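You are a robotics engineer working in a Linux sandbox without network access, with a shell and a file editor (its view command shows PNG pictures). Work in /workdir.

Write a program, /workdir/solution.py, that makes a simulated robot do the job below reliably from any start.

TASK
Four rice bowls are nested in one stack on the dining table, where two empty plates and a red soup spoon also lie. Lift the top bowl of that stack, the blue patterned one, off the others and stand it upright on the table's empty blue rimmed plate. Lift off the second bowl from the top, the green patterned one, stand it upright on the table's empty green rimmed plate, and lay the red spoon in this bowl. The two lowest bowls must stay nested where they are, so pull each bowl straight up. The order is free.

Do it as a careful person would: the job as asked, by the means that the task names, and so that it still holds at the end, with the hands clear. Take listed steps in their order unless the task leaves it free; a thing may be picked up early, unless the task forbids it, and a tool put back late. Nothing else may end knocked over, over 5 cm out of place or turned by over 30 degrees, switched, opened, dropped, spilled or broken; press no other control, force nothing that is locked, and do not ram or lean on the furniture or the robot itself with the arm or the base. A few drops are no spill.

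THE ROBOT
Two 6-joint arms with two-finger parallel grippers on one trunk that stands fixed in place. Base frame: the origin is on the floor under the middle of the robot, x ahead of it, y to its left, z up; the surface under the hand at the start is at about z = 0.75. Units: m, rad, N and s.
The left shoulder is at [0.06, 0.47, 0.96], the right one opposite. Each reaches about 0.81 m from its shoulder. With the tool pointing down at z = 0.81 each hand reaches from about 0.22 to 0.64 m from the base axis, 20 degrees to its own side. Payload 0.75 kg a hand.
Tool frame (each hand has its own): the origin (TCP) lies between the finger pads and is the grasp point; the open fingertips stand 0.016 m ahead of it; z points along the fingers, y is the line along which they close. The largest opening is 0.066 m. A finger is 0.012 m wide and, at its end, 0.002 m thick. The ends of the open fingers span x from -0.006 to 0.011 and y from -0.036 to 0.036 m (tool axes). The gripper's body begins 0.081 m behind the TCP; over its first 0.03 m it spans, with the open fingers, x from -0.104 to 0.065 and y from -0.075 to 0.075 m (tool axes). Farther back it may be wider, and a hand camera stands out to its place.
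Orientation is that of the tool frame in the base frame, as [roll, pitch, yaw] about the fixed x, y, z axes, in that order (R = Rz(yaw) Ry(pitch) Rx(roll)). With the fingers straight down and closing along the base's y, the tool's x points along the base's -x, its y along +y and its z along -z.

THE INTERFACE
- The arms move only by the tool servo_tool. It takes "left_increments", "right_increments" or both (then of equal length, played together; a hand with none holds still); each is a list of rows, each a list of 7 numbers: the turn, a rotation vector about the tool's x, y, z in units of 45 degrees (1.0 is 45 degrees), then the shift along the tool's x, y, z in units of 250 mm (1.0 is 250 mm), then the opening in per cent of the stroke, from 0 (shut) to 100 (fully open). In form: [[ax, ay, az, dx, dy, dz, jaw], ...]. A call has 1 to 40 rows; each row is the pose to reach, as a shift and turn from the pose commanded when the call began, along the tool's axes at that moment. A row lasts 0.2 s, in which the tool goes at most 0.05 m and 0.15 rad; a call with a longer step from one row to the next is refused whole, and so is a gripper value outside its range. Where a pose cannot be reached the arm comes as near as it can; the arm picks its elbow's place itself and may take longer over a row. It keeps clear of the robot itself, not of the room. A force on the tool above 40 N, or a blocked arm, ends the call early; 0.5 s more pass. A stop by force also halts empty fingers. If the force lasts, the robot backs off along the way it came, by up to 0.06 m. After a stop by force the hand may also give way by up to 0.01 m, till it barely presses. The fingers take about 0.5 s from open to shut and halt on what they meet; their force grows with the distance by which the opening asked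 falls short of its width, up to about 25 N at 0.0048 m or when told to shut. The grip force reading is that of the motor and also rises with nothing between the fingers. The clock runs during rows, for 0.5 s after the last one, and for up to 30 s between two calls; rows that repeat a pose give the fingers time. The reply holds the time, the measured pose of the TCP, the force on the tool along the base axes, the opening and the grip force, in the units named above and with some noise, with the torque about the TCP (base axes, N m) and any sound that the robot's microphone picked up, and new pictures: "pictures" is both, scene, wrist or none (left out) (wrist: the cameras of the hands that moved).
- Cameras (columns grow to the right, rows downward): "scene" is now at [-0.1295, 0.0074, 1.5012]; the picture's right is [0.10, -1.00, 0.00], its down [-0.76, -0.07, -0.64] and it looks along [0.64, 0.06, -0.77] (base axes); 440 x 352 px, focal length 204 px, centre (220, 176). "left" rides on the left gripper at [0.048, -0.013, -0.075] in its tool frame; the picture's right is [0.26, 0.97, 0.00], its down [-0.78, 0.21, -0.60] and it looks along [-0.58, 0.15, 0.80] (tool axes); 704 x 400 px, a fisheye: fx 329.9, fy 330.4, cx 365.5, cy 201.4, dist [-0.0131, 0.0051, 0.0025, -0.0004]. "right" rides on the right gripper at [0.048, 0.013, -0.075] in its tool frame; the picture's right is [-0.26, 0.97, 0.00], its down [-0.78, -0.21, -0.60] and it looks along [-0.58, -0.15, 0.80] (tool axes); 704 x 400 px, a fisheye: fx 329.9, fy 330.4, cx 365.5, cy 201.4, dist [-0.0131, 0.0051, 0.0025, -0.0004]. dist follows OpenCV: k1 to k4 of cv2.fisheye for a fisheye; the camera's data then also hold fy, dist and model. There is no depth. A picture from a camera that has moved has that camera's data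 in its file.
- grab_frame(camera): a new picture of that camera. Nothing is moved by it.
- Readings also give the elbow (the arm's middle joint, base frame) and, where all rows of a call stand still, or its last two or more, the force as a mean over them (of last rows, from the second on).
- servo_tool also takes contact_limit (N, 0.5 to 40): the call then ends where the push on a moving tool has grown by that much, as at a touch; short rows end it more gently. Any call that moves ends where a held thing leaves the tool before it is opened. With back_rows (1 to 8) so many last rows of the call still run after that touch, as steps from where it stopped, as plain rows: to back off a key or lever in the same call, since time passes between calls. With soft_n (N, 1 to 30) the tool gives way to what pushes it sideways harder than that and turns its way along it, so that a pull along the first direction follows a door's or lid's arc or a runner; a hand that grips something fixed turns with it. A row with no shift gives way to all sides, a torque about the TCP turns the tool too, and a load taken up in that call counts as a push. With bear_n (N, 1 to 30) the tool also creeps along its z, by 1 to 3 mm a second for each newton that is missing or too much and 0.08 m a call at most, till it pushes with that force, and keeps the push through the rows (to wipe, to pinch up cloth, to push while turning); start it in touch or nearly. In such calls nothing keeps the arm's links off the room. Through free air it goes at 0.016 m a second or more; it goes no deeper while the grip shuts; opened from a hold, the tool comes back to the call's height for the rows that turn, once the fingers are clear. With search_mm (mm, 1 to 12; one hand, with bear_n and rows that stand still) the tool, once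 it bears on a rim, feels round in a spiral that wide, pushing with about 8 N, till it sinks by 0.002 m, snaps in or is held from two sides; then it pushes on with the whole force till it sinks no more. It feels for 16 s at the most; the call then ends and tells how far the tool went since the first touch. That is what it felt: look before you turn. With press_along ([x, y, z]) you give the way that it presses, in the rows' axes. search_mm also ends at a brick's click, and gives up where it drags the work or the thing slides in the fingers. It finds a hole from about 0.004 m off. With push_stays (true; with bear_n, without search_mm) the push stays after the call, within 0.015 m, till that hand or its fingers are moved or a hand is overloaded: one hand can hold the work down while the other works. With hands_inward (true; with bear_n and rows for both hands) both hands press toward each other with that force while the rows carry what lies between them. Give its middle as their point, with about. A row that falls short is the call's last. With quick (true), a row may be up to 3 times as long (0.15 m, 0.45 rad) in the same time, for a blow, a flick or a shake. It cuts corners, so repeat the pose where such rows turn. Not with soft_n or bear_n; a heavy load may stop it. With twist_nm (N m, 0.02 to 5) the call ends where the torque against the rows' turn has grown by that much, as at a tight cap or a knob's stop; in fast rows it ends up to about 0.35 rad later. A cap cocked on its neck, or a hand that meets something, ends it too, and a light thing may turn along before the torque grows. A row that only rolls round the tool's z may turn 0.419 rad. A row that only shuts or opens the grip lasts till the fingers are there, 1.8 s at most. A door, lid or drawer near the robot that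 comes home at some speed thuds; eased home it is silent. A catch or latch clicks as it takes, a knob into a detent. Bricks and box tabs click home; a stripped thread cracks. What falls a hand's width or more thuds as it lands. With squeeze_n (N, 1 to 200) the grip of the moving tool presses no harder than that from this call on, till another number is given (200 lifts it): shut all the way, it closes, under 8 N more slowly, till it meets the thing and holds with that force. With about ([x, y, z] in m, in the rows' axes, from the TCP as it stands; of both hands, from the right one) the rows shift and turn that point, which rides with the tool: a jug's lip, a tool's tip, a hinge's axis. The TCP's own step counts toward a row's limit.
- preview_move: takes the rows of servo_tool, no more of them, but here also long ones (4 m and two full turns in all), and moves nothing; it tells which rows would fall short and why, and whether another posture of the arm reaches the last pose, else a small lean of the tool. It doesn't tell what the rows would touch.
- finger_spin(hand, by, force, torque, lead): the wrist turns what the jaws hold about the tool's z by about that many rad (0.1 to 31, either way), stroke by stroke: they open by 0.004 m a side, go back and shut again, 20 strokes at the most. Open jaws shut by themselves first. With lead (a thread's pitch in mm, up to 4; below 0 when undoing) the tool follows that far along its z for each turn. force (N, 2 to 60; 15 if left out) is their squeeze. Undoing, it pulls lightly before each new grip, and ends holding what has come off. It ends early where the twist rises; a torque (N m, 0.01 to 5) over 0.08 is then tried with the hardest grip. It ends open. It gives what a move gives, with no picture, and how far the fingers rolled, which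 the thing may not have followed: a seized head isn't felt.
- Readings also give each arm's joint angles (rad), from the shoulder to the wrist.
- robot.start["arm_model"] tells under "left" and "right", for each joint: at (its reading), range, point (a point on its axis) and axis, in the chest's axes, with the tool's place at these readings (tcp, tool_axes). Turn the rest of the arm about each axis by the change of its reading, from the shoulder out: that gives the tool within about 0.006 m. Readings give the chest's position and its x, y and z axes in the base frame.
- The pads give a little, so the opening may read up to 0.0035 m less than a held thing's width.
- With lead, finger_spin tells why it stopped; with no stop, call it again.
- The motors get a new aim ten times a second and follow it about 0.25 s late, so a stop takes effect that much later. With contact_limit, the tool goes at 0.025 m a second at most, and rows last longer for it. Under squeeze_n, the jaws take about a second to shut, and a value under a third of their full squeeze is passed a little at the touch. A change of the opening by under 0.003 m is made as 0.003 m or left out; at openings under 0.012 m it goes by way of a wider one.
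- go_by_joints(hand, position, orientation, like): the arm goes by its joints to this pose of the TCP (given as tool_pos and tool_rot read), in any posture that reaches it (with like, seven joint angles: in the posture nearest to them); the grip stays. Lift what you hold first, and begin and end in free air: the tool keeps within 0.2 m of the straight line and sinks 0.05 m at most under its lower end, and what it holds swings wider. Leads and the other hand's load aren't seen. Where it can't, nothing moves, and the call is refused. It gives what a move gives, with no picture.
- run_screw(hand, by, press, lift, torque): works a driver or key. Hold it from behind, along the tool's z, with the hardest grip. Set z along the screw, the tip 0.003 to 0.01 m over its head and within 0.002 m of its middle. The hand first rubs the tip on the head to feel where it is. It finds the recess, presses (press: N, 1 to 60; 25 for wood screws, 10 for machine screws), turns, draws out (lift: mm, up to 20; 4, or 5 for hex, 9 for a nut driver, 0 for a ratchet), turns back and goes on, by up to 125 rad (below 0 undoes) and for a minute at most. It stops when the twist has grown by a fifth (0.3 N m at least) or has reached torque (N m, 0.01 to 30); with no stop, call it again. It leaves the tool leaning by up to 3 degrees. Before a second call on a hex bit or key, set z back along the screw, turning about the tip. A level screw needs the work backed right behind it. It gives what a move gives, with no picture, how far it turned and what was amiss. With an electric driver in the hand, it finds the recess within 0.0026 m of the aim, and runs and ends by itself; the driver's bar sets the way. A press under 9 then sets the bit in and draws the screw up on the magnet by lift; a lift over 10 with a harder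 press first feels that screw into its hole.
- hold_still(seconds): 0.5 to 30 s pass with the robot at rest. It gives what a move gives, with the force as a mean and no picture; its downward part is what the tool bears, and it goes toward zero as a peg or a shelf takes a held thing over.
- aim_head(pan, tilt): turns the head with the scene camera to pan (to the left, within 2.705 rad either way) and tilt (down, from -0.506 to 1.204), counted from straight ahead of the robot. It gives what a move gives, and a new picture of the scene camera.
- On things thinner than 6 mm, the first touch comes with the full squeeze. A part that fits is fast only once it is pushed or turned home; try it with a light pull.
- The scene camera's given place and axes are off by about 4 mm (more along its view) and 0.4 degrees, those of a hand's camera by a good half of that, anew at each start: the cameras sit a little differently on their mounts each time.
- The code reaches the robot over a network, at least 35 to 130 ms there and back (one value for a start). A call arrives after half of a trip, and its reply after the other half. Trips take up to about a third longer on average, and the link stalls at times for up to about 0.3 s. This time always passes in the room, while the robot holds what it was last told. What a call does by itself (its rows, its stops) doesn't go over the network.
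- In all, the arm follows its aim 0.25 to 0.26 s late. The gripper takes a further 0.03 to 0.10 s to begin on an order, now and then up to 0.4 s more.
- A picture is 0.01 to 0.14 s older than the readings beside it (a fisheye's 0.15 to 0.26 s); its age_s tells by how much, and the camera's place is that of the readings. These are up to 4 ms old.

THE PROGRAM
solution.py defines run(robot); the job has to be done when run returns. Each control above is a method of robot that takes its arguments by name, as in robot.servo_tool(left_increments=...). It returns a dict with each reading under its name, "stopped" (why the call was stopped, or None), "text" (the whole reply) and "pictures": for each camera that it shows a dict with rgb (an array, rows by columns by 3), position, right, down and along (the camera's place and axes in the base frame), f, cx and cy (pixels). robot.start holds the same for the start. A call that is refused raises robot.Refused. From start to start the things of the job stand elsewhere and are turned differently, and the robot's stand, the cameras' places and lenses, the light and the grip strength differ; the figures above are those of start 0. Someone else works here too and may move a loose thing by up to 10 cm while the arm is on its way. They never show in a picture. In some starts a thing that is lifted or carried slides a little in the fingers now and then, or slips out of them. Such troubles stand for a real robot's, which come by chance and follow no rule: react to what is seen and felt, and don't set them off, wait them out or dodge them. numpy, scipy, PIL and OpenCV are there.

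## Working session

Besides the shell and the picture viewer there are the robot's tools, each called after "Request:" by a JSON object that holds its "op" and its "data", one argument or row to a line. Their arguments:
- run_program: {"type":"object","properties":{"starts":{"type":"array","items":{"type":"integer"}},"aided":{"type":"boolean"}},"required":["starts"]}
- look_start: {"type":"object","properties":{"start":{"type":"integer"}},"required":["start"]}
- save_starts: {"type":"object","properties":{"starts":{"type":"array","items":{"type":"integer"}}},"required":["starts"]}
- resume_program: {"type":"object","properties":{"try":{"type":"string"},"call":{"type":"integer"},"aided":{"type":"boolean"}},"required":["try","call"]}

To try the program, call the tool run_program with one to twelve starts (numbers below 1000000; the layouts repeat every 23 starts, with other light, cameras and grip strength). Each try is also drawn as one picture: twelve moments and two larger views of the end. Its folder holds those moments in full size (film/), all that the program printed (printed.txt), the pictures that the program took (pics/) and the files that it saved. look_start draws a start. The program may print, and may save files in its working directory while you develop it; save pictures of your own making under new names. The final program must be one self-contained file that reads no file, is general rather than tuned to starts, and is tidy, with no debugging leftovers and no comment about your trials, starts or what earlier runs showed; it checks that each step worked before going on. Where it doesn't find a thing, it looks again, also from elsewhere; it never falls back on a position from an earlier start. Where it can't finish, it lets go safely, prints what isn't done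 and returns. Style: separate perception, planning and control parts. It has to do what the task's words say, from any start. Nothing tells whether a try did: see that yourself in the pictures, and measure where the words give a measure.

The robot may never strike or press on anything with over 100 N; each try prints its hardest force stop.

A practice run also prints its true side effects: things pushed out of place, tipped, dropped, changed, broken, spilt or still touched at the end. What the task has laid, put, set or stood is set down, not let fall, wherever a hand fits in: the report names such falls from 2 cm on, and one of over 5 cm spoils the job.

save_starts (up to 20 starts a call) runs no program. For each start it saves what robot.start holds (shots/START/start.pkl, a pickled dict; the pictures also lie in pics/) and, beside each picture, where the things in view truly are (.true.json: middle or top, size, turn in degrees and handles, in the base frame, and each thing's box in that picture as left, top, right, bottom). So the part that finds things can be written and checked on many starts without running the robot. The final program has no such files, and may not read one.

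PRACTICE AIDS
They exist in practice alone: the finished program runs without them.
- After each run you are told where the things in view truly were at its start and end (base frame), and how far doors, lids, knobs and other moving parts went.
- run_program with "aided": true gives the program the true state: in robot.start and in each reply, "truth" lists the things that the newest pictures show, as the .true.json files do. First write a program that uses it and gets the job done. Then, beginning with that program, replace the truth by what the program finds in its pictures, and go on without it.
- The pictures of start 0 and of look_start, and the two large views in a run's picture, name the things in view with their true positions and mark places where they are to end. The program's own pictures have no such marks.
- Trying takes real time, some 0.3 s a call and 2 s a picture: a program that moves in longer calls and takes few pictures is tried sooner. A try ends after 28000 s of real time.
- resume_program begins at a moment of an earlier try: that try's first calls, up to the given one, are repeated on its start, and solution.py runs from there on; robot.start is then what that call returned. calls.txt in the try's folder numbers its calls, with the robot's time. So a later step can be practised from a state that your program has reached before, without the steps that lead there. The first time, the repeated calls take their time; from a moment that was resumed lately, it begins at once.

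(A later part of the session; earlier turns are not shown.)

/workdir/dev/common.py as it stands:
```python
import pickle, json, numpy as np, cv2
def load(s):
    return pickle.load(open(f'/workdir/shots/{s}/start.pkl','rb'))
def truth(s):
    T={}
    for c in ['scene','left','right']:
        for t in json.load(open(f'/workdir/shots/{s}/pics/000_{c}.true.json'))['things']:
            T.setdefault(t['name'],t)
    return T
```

View /workdir/dev/sc0.png

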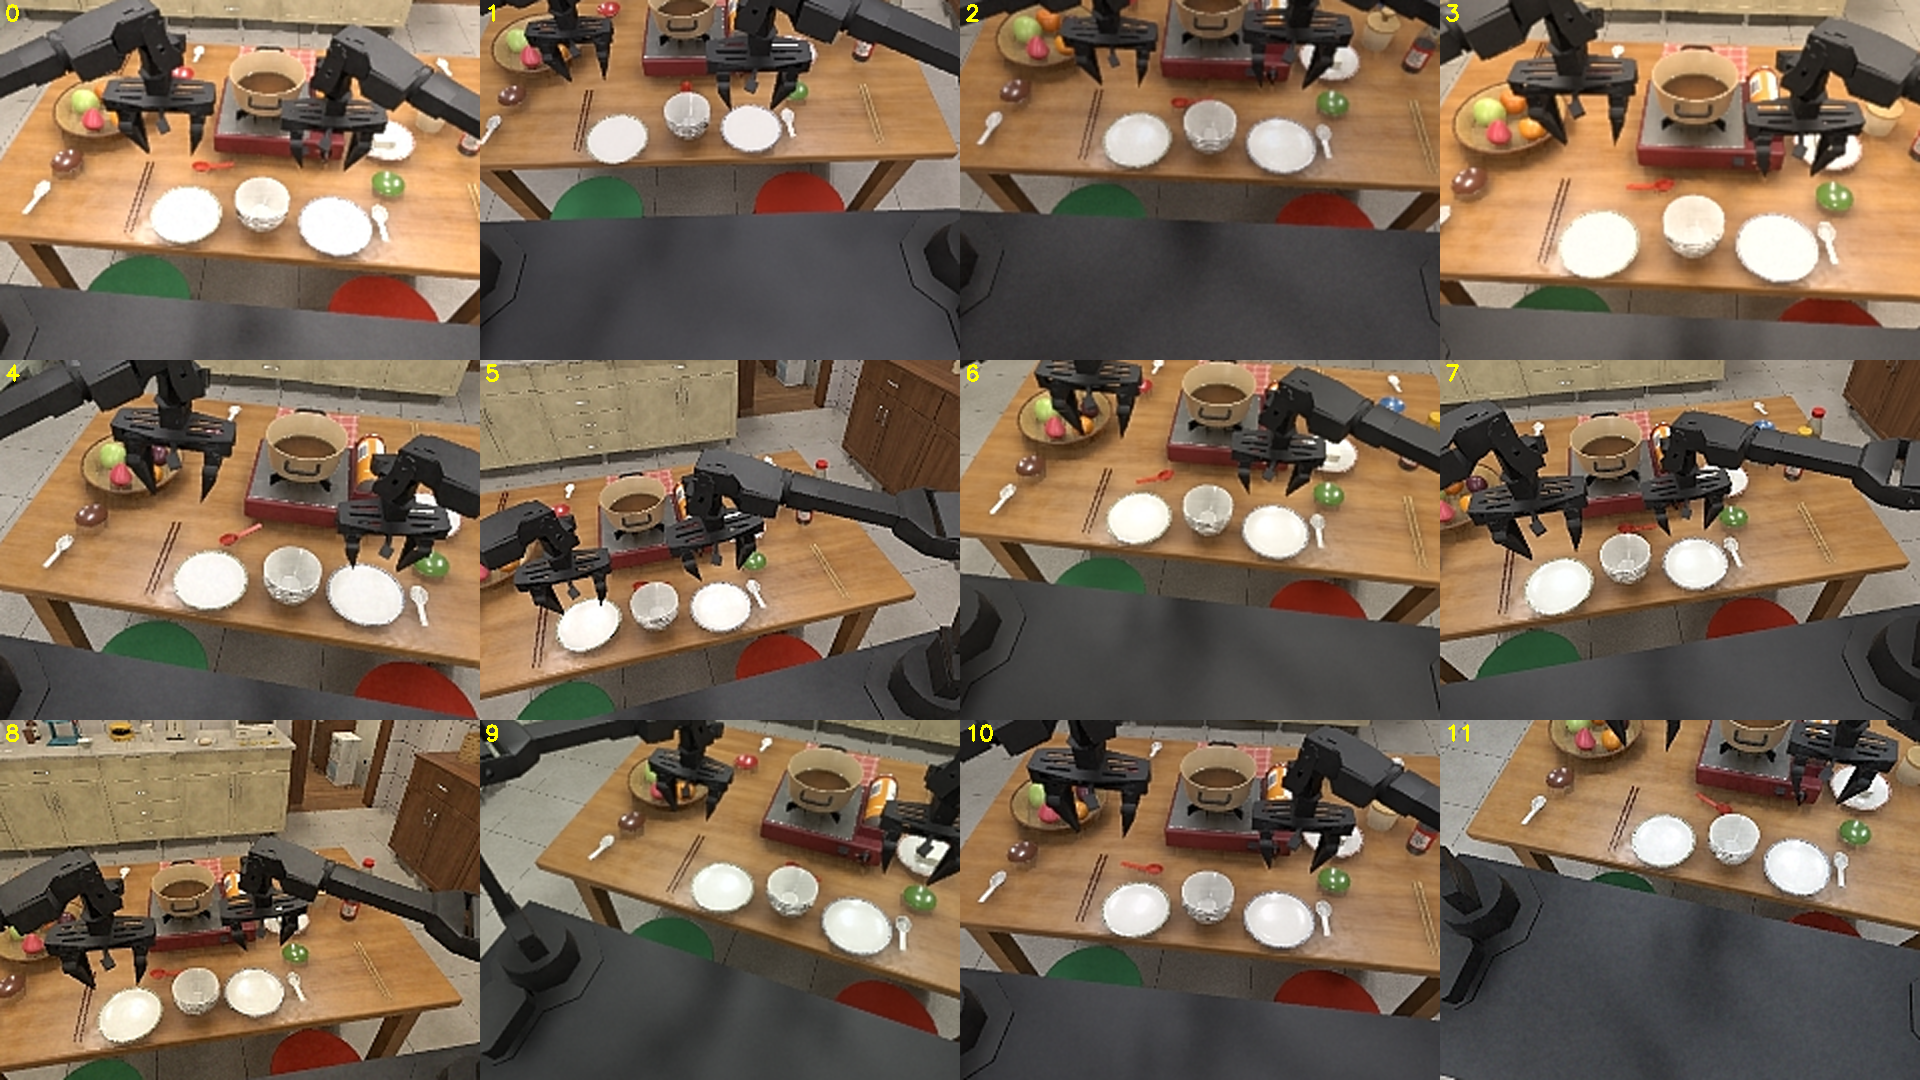

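View /workdir/dev/sc1.png

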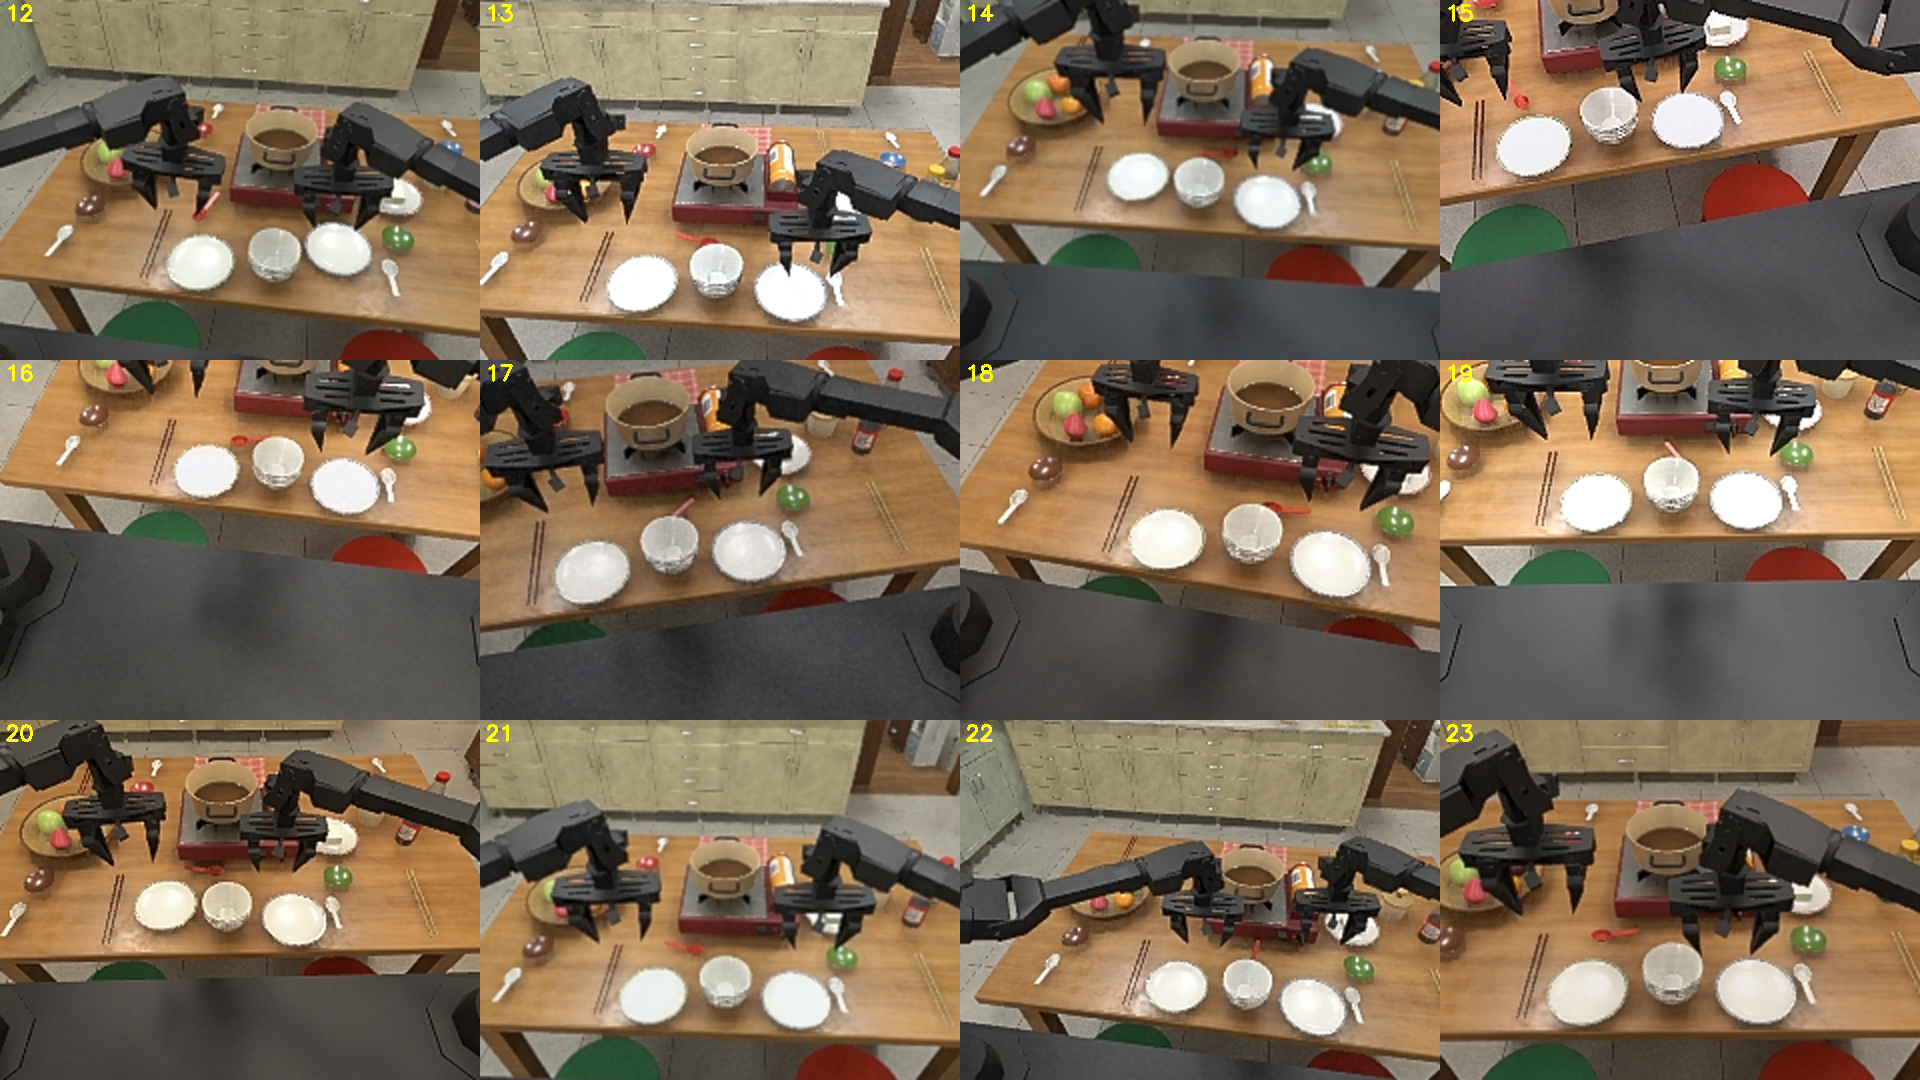

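```bash
cd /workdir/dev && python3 -c "
from common import *
ims=[]
for s in [1,2,5,13,15,22]:
    d=load(s)
    ims.append(np.hstack([d['pictures'][c]['rgb'] for c in ['left','right']]))
cv2.imwrite('w0.png',np.vstack(ims[:3])[...,::-1])
cv2.imwrite('w1.png',np.vstack(ims[3:])[...,::-1])
"; cat ../shots/1/pics/000_left.true.json
```

```text
{"time_s": 0.0, "things": [{"name": "blue flower rice bowl", "centre": [0.47, 0.06, 0.81], "size": [0.114, 0.114, 0.057], "yaw": 90.0, "tilt": 0, "foot_top_z": [0.781, 0.839], "box": [69, -14, 202, 142]}, {"name": "blue rimmed side plate", "centre": [0.465, -0.105, 0.761], "size": [0.16, 0.16, 0.021], "yaw": 90.0, "tilt": 0, "foot_top_z": [0.75, 0.771], "box": [3, -59, 132, 124]}, {"name": "green flower rice bowl", "centre": [0.47, 0.06, 0.789], "size": [0.114, 0.114, 0.057], "yaw": 90.0, "tilt": 0, "foot_top_z": [0.76, 0.818], "box": [112, -12, 211, 128]}, {"name": "green rimmed side plate", "centre": [0.441, 0.248, 0.761], "size": [0.16, 0.16, 0.021], "yaw": 89.0, "tilt": 0, "foot_top_z": [0.75, 0.771], "box": [261, -13, 440, 149]}, {"name": "melamine soup spoon", "centre": [0.594, 0.074, 0.763], "size": [0.105, 0.028, 0.025], "yaw": 174.0, "tilt": 0, "foot_top_z": [0.75, 0.775]}, {"name": "red blessing rice bowl", "centre": [0.47, 0.06, 0.8], "size": [0.114, 0.114, 0.057], "yaw": 90.0, "tilt": 0, "foot_top_z": [0.771, 0.828], "box": [103, -13, 207, 132]}, {"name": "brown blessing rice bowl", "centre": [0.47, 0.06, 0.779], "size": [0.114, 0.114, 0.057], "yaw": 90.0, "tilt": 0, "foot_top_z": [0.75, 0.807], "box": [117, -13, 216, 125]}, {"name": "red lacquer chopstick", "centre": [0.52, 0.346, 0.753], "size": [0.22, 0.006, 0.006], "yaw": -180.0, "tilt": 0, "foot_top_z": [0.75, 0.756], "box": [379, 65, 461, 238]}, {"name": "red lacquer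 chopstick", "centre": [0.52, 0.36, 0.753], "size": [0.22, 0.006, 0.006], "yaw": -180.0, "tilt": 0, "foot_top_z": [0.75, 0.756], "box": [389, 70, 473, 240]}, {"name": "china soup spoon", "centre": [0.478, -0.21, 0.763], "size": [0.105, 0.028, 0.025], "yaw": -180.0, "tilt": 0, "foot_top_z": [0.75, 0.775], "box": [3, 13, 48, 95]}, {"name": "gas can lock lever", "centre": [0.657, -0.032, 0.803], "handles": [[0.655, -0.032, 0.807]], "moves": "slides", "axis": [0.0, 0.0, -1.0], "now": 0.0, "shut_open": [0.0, 0.025]}, {"name": "china soup spoon", "centre": [0.478, 0.59, 0.763], "size": [0.105, 0.028, 0.025], "yaw": -180.0, "tilt": 0, "foot_top_z": [0.75, 0.775], "box": [563, 159, 615, 222]}, {"name": "brown sauce dish", "centre": [0.6, 0.56, 0.76], "size": [0.08, 0.069, 0.02], "yaw": 90.0, "tilt": 0, "foot_top_z": [0.75, 0.77], "box": [510, 244, 538, 277]}, {"name": "clay hot pot", "centre": [0.8, 0.07, 0.89], "size": [0.27, 0.19, 0.075], "yaw": 180.0, "tilt": 0, "foot_top_z": [0.852, 0.927], "handles": [[0.673, 0.07, 0.915], [0.927, 0.07, 0.915]], "box": [124, 299, 223, 412]}]}
```

View /workdir/dev/w0.png

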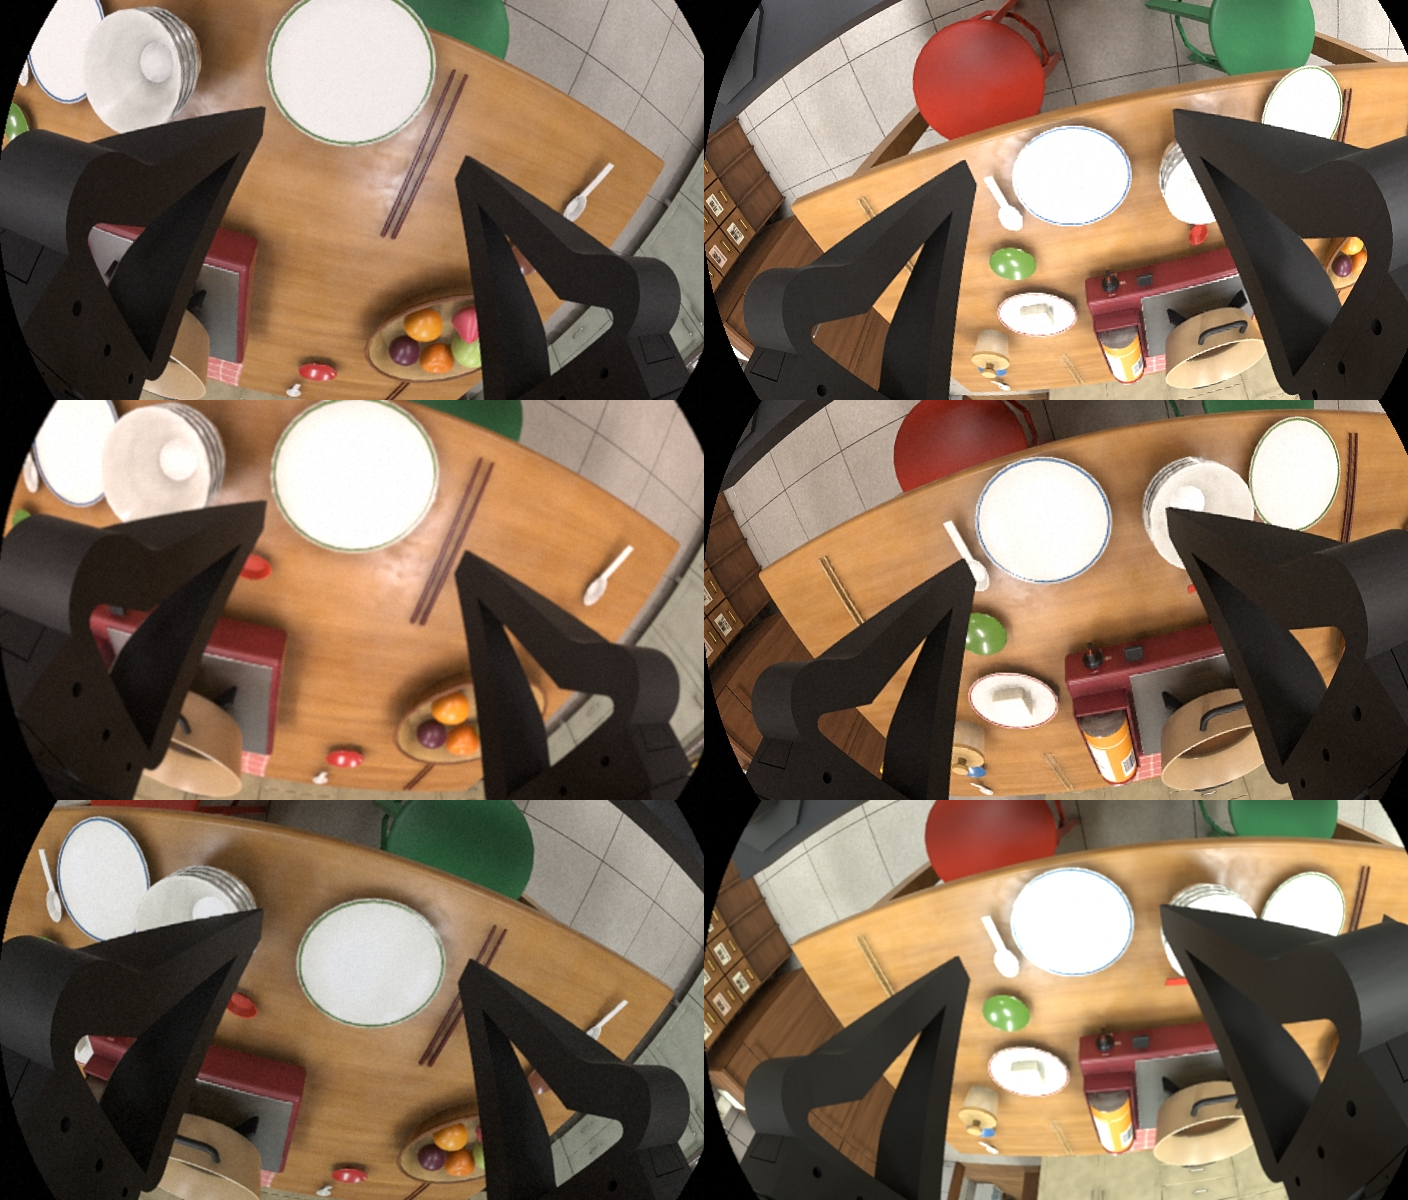

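View /workdir/dev/w1.png

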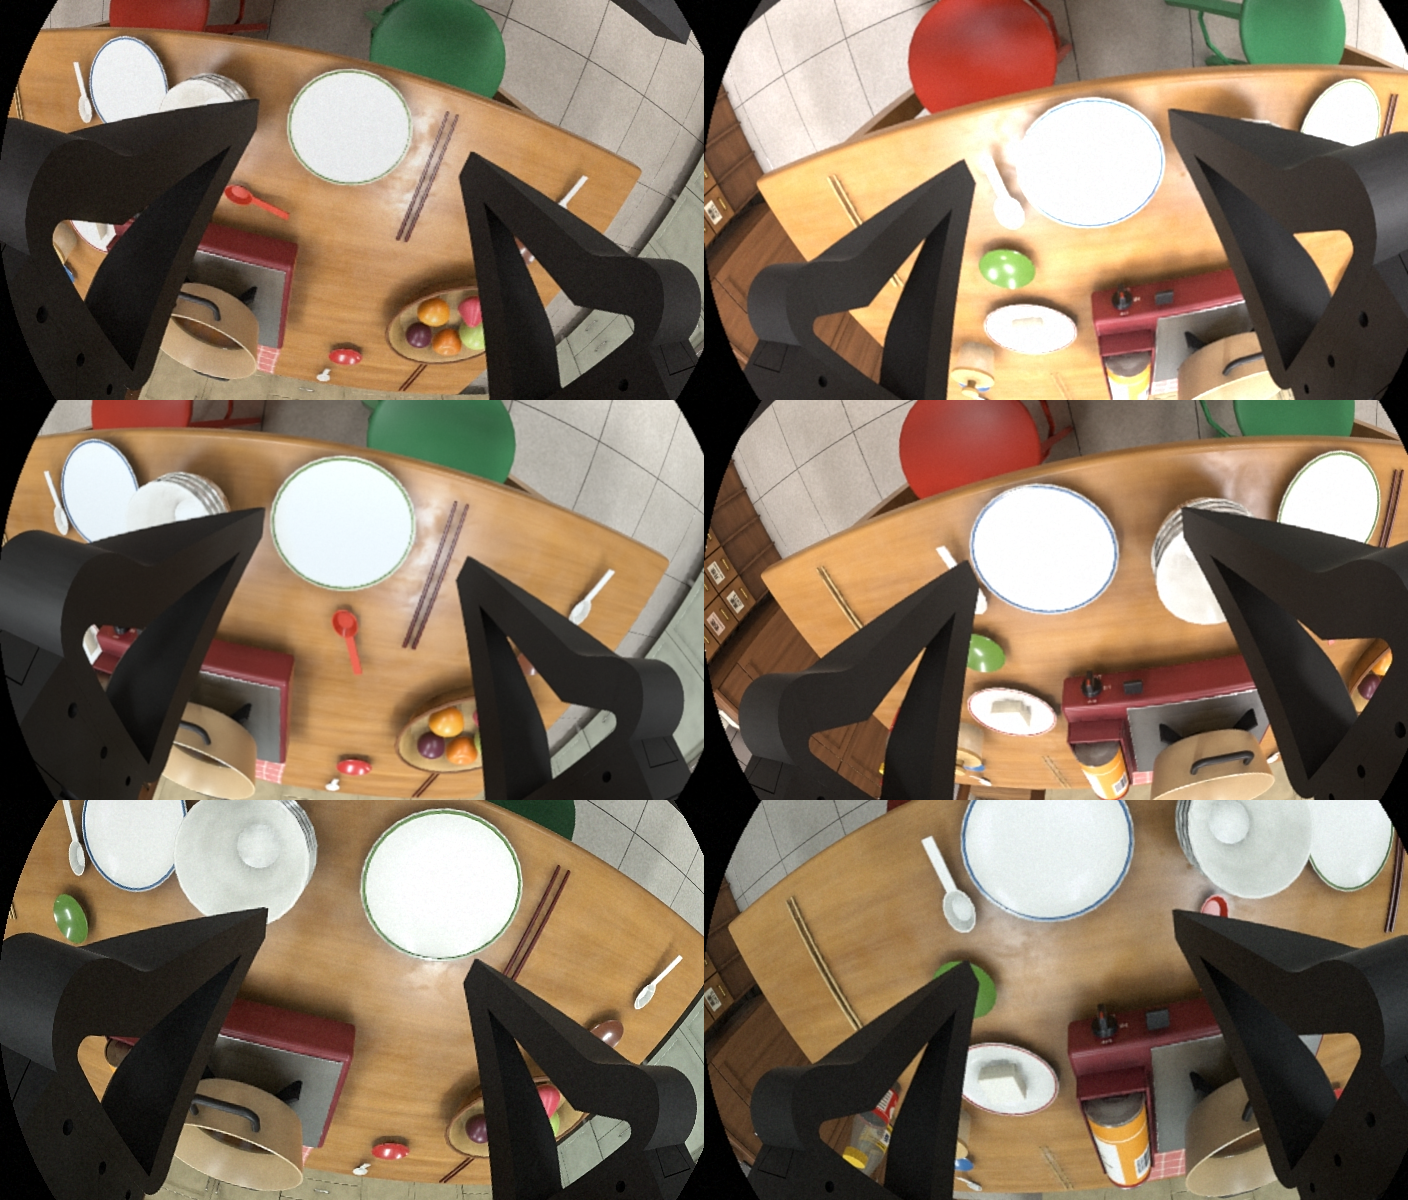

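```bash
cd /workdir && cat > dev/lib0.py <<'E'
import numpy as np, pickle, time
from scipy.spatial.transform import Rotation as Rot
def rpy(v): return Rot.from_euler('xyz', v).as_matrix()
def Rz(a): return Rot.from_euler('z', a).as_matrix()
def Ry(a): return Rot.from_euler('y', a).as_matrix()
def Rx(a): return Rot.from_euler('x', a).as_matrix()
DOWN = np.diag([-1.0, 1.0, -1.0])
LOG = []
class Arm:
    def __init__(s, robot, side):
        s.robot, s.side = robot, side
        s.read(robot.start); s.jaw = 100
    def read(s, r):
        s.r = r
        s.p = np.array(r[s.side + '_tool_pos']); s.R = rpy(r[s.side + '_tool_rot'])
        s.f = np.array(r[s.side + '_wrist_force']); s.open = r[s.side + '_opening']; s.gf = r[s.side + '_gripper_force']
        s.q = np.array(r[s.side + '_joint angles'])
    def rel(s, dp, rv=(0, 0, 0), jaw=None, step=0.03, rstep=0.12, hold=1, tag='', **kw):
        if jaw is not None: s.jaw = jaw
        dp = np.array(dp, float); rv = np.array(rv, float)
        n = int(max(1, np.ceil(np.linalg.norm(dp) / step), np.ceil(np.linalg.norm(rv) / rstep)))
        rows = [list(rv * k / n / (np.pi / 4)) + list(dp * k / n / 0.25) + [s.jaw] for k in range(1, n + 1)]
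        rows += [rows[-1]] * hold
        rows = [[float(x) for x in r] for r in rows]
        r = s.robot.servo_tool(**{s.side + '_increments': rows}, **kw)
        s.read(r); r['tag'] = tag; r['side'] = s.side; LOG.append(r)
        print(tag, s.side, 't %.1f' % r['time'], 'p', s.p, 'rot', r[s.side + '_tool_rot'], 'f', s.f, 'op', s.open, 'gf', s.gf, 'stop', r['stopped'])
        return r
    def go(s, p, R=None, **kw):
        R = s.R if R is None else R
        return s.rel(s.R.T @ (np.array(p) - s.p), Rot.from_matrix(s.R.T @ R).as_rotvec(), **kw)
def dump():
    pickle.dump(LOG, open('log.pkl', 'wb'))
E
cat > dev/e1.py <<'E'
def run(robot):
    L, Rr = Arm(robot, 'left'), Arm(robot, 'right')
    T = {t['name']: t for t in robot.start['truth']} if isinstance(robot.start['truth'], list) else robot.start['truth']
    print(T)
    c = np.array([0.42, 0.01, 0.81])
    L.go([0.3, 0.35, 1.05], DOWN, tag='park')
    Rr.go([0.33, 0.0, 0.95], DOWN, tag='a', pictures='both')
    Rr.go([0.31, 0.01, 0.86], DOWN, tag='b', pictures='both')
    Rr.go([0.31, 0.01, 0.80], DOWN, tag='c', pictures='both')
    print(Rr.r['text'])
    Rr.go([0.32, 0.01, 0.80], Ry(-0.5) @ DOWN, tag='d', pictures='both')
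    Rr.go([0.33, 0.01, 0.80], Ry(-0.8) @ DOWN, tag='e', pictures='both')
    Rr.go([0.31, 0.01, 0.95], DOWN, tag='f', pictures='both')
    dump()
E
cat dev/lib0.py dev/e1.py > solution.py
```

```text
(no output)
```

Request:
{"op": "run_program", "data": {
  "starts": [0],
  "aided": true
}}

```text
start 0: the program ran to its end; ended at 12 s after 7 calls; force stops 0; side effects: none; picture: runs/003_start0/film.png
truly, at the start (base frame, m): blue flower rice bowl middle [0.42, 0.01, 0.81], turned 90.0 degrees; blue rimmed side plate middle [0.415, -0.155, 0.761], turned 90.0 degrees; green flower rice bowl middle [0.42, 0.01, 0.789], turned 90.0 degrees; green rimmed side plate middle [0.415, 0.18, 0.761], turned 90.0 degrees; melamine soup spoon middle [0.571, 0.14, 0.763], turned -90.0 degrees; red blessing rice bowl middle [0.42, 0.01, 0.8], turned 90.0 degrees; brown blessing rice bowl middle [0.42, 0.01, 0.779], turned 90.0 degrees; china soup spoon middle [0.428, -0.26, 0.763], turned -180.0 degrees; gas can lock lever middle [0.607, -0.082, 0.803], slid to 0.0 (shut 0.0, open 0.025); cassette stove knob middle [0.609, -0.14, 0.79], turned to 0.0 degrees (shut 0.0, open 160.0); red lacquer chopstick middle [0.47, 0.296, 0.753], turned -180.0 degrees; red lacquer chopstick middle [0.47, 0.31, 0.753], turned -180.0 degrees; green sauce dish middle [0.55, -0.29, 0.76], turned 90.0 degrees; clay hot pot middle [0.75, 0.02, 0.89], turned -180.0 degrees
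truly, at the end (base frame, m): blue flower rice bowl middle [0.42, 0.01, 0.81], turned 90.0 degrees; blue rimmed side plate middle [0.415, -0.155, 0.761], turned 90.0 degrees; green flower rice bowl middle [0.42, 0.01, 0.789], turned 90.0 degrees; green rimmed side plate middle [0.415, 0.18, 0.761], turned 90.0 degrees; melamine soup spoon middle [0.571, 0.14, 0.763], turned -90.0 degrees; red blessing rice bowl middle [0.42, 0.01, 0.8], turned 90.0 degrees; brown blessing rice bowl middle [0.42, 0.01, 0.779], turned 90.0 degrees; red lacquer chopstick middle [0.47, 0.31, 0.753], turned -180.0 degrees; red lacquer chopstick middle [0.47, 0.296, 0.753], turned -180.0 degrees; gas can lock lever middle [0.607, -0.082, 0.803], slid to 0.0 (shut 0.0, open 0.025); china soup spoon middle [0.428, -0.26, 0.763], turned -180.0 degrees; cassette stove knob middle [0.609, -0.14, 0.79], turned to 0.0 degrees (shut 0.0, open 160.0); china soup spoon middle [0.428, 0.54, 0.763], turned -180.0 degrees; brown sauce dish middle [0.55, 0.51, 0.76], turned 90.0 degrees; green sauce dish middle [0.55, -0.29, 0.76], turned 90.0 degrees; clay hot pot middle [0.75, 0.02, 0.89], turned -180.0 degrees
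truly, parts that move: gas can lock lever slides from 0 (shut) to 25 (open) mm: 0 at the start, 0 to 0 on the way, 0 at the end; cassette stove knob turns from 0 (shut) to 160 (open) degrees: 0 at the start, 0 to 0 on the way, 0 at the end
'handles': [[0.605, -0.082, 0.807]], 'moves': 'slides', 'axis': [0.0, 0.0, -1.0], 'now': 0.0, 'shut_open': [0.0, 0.025]}, 'cassette stove knob': {'name': 'cassette stove knob', 'centre': [0.609, -0.14, 0.79], 'handles': [[0.601, -0.14, 0.79]], 'moves': 'turns', 'axis': [-1.0, 0.0, 0.0], 'pivot': [0.62, -0.14, 0.79], 'now': 0.0, 'shut_open': [0.0, 160.0]}, 'red lacquer chopstick': {'name': 'red lacquer chopstick', 'centre': [0.47, 0.31, 0.753], 'size': [0.22, 0.006, 0.006], 'yaw': -180.0, 'tilt': 0, 'foot_top_z': [0.75, 0.756]}, 'green sauce dish': {'name': 'green sauce dish', 'centre': [0.55, -0.29, 0.76], 'size': [0.08, 0.069, 0.02], 'yaw': 90.0, 'tilt': 0, 'foot_top_z': [0.75, 0.77]}, 'clay hot pot': {'name': 'clay hot pot', 'centre': [0.75, 0.02, 0.89], 'size': [0.27, 0.19, 0.075], 'yaw': -180.0, 'tilt': 0, 'foot_top_z': [0.852, 0.927], 'handles': [[0.623, 0.02, 0.915], [0.877, 0.02, 0.915]]}}
park left t 2.2 p [0.3024 0.3493 1.0479] rot [3.142, -0.011, -3.14] f [10.7 -6.7  7. ] op 0.066 gf 0.1 stop None
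a right t 3.9 p [ 0.3309 -0.0033  0.9534] rot [-3.136, 0.0, -3.141] f [-12.9 -24.4  -5.6] op 0.066 gf 0.0 stop None
b right t 5.5 p [0.3127 0.013  0.8647] rot [3.126, 0.011, 3.142] f [3.6 5.7 5.7] op 0.066 gf 0.1 stop None
c right t 6.9 p [0.3089 0.0121 0.8006] rot [3.14, 0.002, 3.14] f [3.7 4.9 5.7] op 0.066 gf 0.0 stop None
time: 6.9
left_tool_pos: [0.3019, 0.3498, 1.0474]
left_tool_rot: [3.142, -0.011, -3.138]
left_wrist_force: [9.2, -4.8, 3.3]
left_wrist_torque: [0.22, 0.23, 0.07]
left_opening: 0.066
left_gripper_force: 0.0
left_joint angles: [0.457, -0.286, 0.0, 1.915, 0.005, 1.524, 0.459]
left_elbow: [0.0349, 0.4821, 1.2649]
right_tool_pos: [0.3089, 0.0121, 0.8006]
right_tool_rot: [3.14, 0.002, 3.14]
right_wrist_force: [3.7, 4.9, 5.7]
right_wrist_torque: [-0.28, 0.26, 0.0]
right_opening: 0.066
right_gripper_force: 0.0
right_joint angles: [1.094, 0.848, 0.0, 1.11, 0.0, 1.182, 1.094]
right_elbow: [0.181, -0.2351, 1.114]
right joints allow a turn about the tool's z of: [1.92, -4.014]
chest position: [-0.0001, -0.0001, 0.9601]
chest axes: [[1.0, 0.0, 0.0], [0.0, 1.0, 0.0], [0.0, 0.0, 1.0]]
head pan, tilt: [0.096, 0.873]
d right t 8.7 p [0.3179 0.0039 0.7786] rot [-3.102, 0.483, -3.122] f [ 7.8 20.9 -8. ] op 0.066 gf 0.1 stop None
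e right t 10.0 p [0.3307 0.0114 0.8038] rot [3.124, 0.805, 3.124] f [ 5.6 15.6 -6.1] op 0.066 gf 0.1 stop None
f right t 12.2 p [0.3084 0.0102 0.9627] rot [3.133, 0.007, 3.142] f [-12.5 -22.2  -6.2] op 0.066 gf 0.0 stop None
```

```bash
cd /workdir && ls -R runs/003_start0 | head -80; cat runs/003_start0/calls.txt
```

```text
runs/003_start0:
calls.txt
film
film.png
log.pkl
pics
printed.txt
solution.py

runs/003_start0/film:
00_0s.png
01_4s.png
02_4s.png
03_6s.png
04_7s.png
05_7s.png
06_9s.png
07_9s.png
08_10s.png
09_12s.png
10_12s.png
11_12s.png

runs/003_start0/pics:
000_left.json
000_left.png
000_right.json
000_right.png
000_scene.json
000_scene.png
002_right.json
002_right.png
002_scene.json
002_scene.png
003_right.json
003_right.png
003_scene.json
003_scene.png
004_right.json
004_right.png
004_scene.json
004_scene.png
005_right.json
005_right.png
005_scene.json
005_scene.png
006_right.json
006_right.png
006_scene.json
006_scene.png
007_right.json
007_right.png
007_scene.json
007_scene.png
1 2.2 s servo_tool
2 3.9 s servo_tool
3 5.5 s servo_tool
4 6.9 s servo_tool
5 8.7 s servo_tool
6 10.0 s servo_tool
7 12.2 s servo_tool
```

View /workdir/runs/003_start0/film.png

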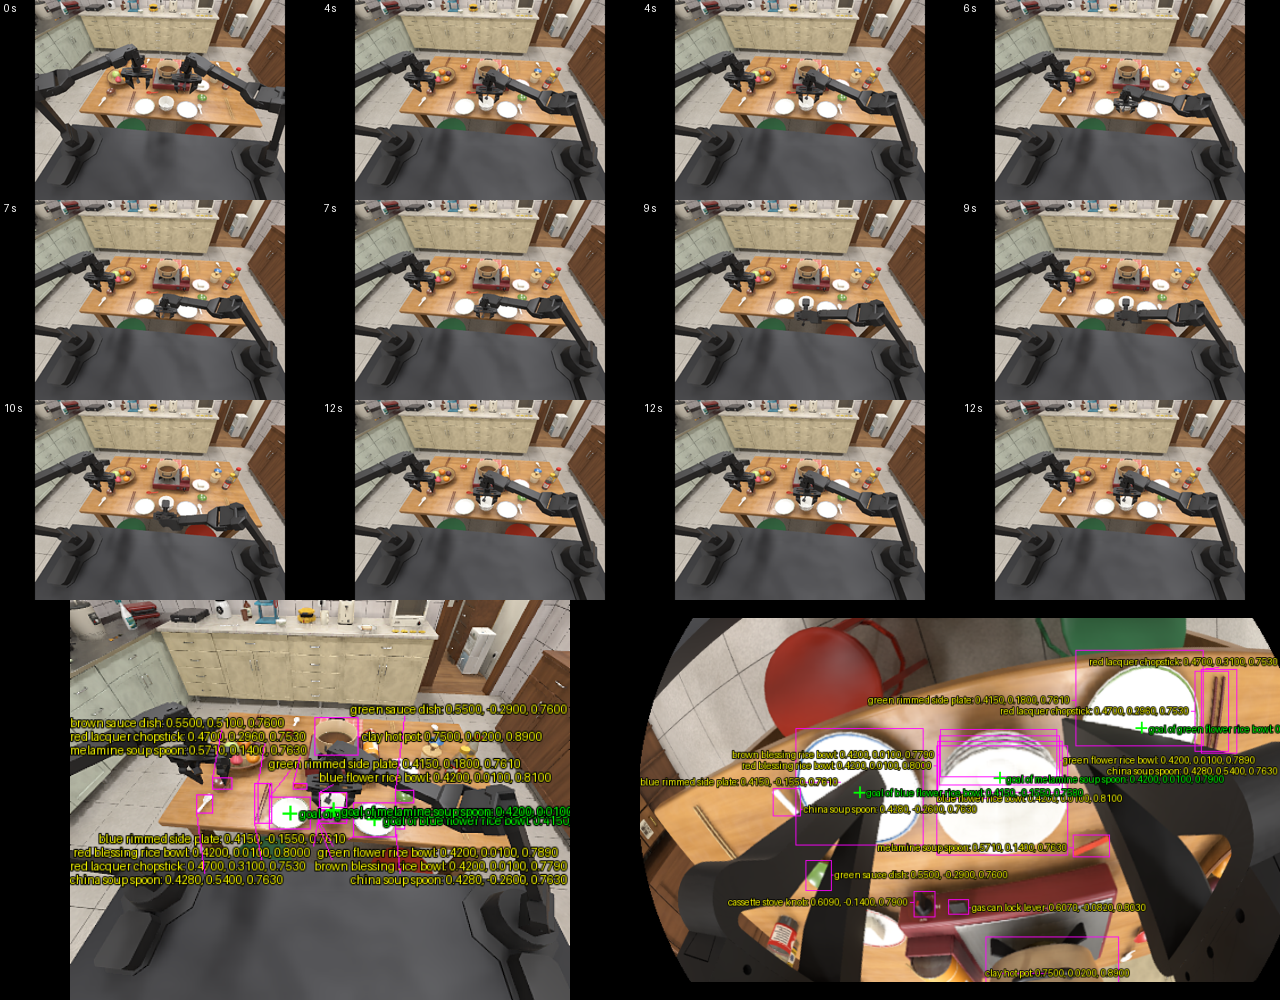

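```bash
cd /workdir/runs/003_start0/pics && python3 -c "
import cv2, numpy as np
ims=[cv2.imread(f'00{i}_right.png') for i in range(2,8)]
M=np.vstack([np.hstack(ims[i*2:i*2+2]) for i in range(3)])
cv2.imwrite('/workdir/dev/v.png',M)
"
```

```text
(no output)
```

View /workdir/dev/v.png

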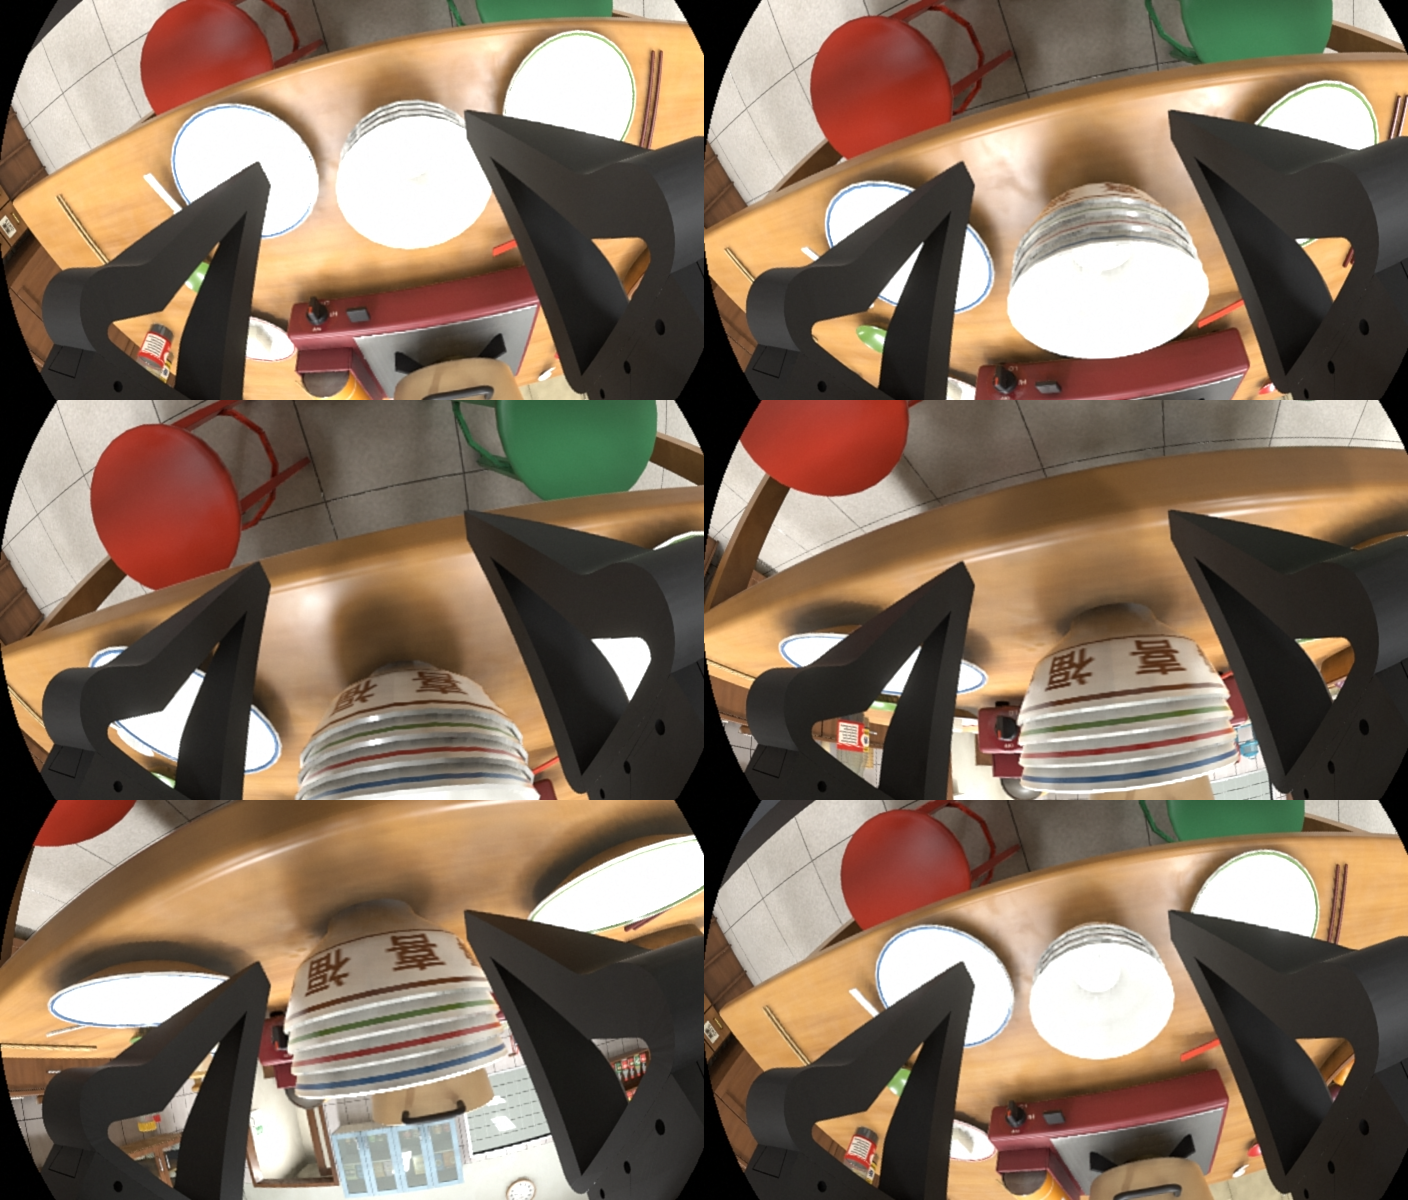

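```bash
cd /workdir/runs/003_start0/pics && python3 -c "
import cv2, numpy as np
a=cv2.imread('006_right.png')[80:320,260:540][::-1,::-1]
b=cv2.imread('005_right.png')[160:400,290:570][::-1,::-1]
cv2.imwrite('/workdir/dev/v.png',cv2.resize(np.hstack([a,b]),None,fx=3.4,fy=3.4,interpolation=cv2.INTER_CUBIC))
"
cd /workdir/dev; python3 -c "
from common import *
import collections
C=collections.Counter()
for s in range(40):
    T=truth(s); C[tuple(n.split()[0] for n in sorted([n for n in T if 'rice bowl' in n],key=lambda n:-T[n]['centre'][2]))]+=1
print(C)"
```

```text
Counter({('blue', 'red', 'green', 'brown'): 40})
```

View /workdir/dev/v.png

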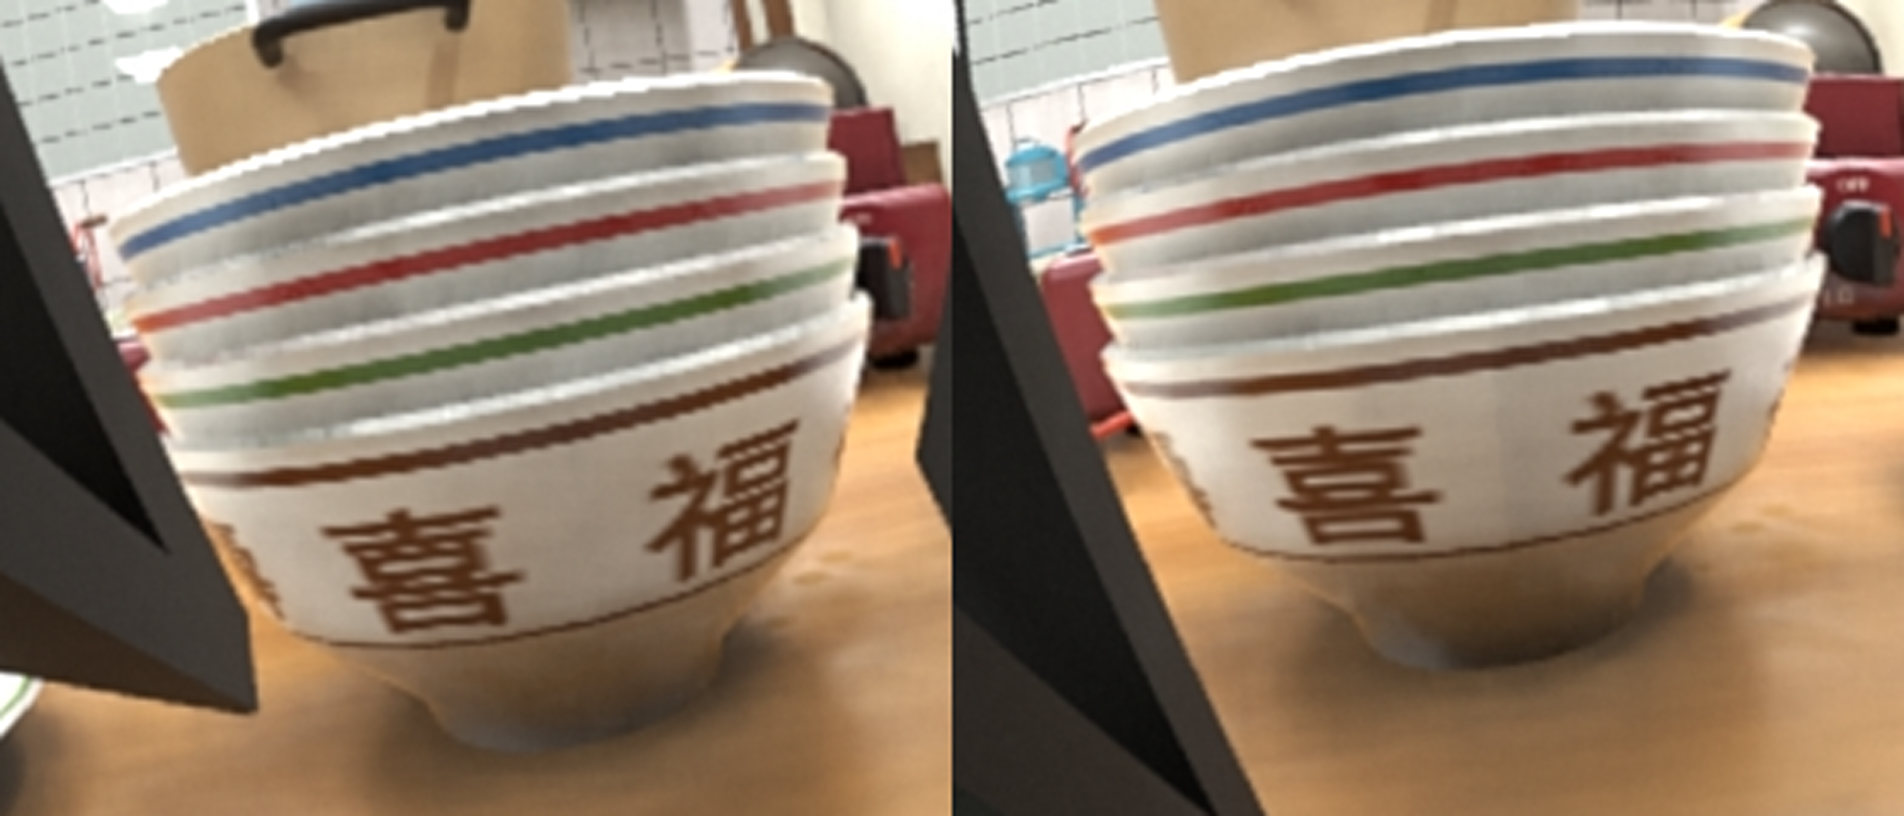

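Request:
{"op": "look_start", "data": {
  "start": 22
}}

```text
time: 0.0
left_tool_pos: [0.3463, 0.0746, 0.9918]
left_tool_rot: [3.129, -0.009, 3.14]
left_wrist_force: [0.2, 0.0, -0.3]
left_wrist_torque: [0.02, -0.03, -0.01]
left_opening: 0.0659
left_gripper_force: 0.0
left_joint angles: [0.944, 0.48, 0.0, 1.115, 0.0, 1.562, 0.942]
left_elbow: [0.172, 0.315, 1.199]
right_tool_pos: [0.3781, -0.1779, 0.9933]
right_tool_rot: [-3.134, -0.007, -3.14]
right_wrist_force: [0.5, 0.0, 0.9]
right_wrist_torque: [-0.03, 0.05, -0.01]
right_opening: 0.0659
right_gripper_force: 0.0
right_joint angles: [0.744, 0.267, 0.0, 1.438, 0.0, 1.447, 0.742]
right_elbow: [0.1611, -0.378, 1.2339]
chest position: [0.0, 0.0001, 0.9599]
chest axes: [[1.0, 0.0, 0.0], [0.0, 1.0, 0.0], [0.0, 0.0, 1.0]]
head pan, tilt: [0.138, 0.752]
pictures: runs/004_start22/pics/000_scene.png, runs/004_start22/pics/000_right.png, runs/004_start22/pics/000_left.png
```

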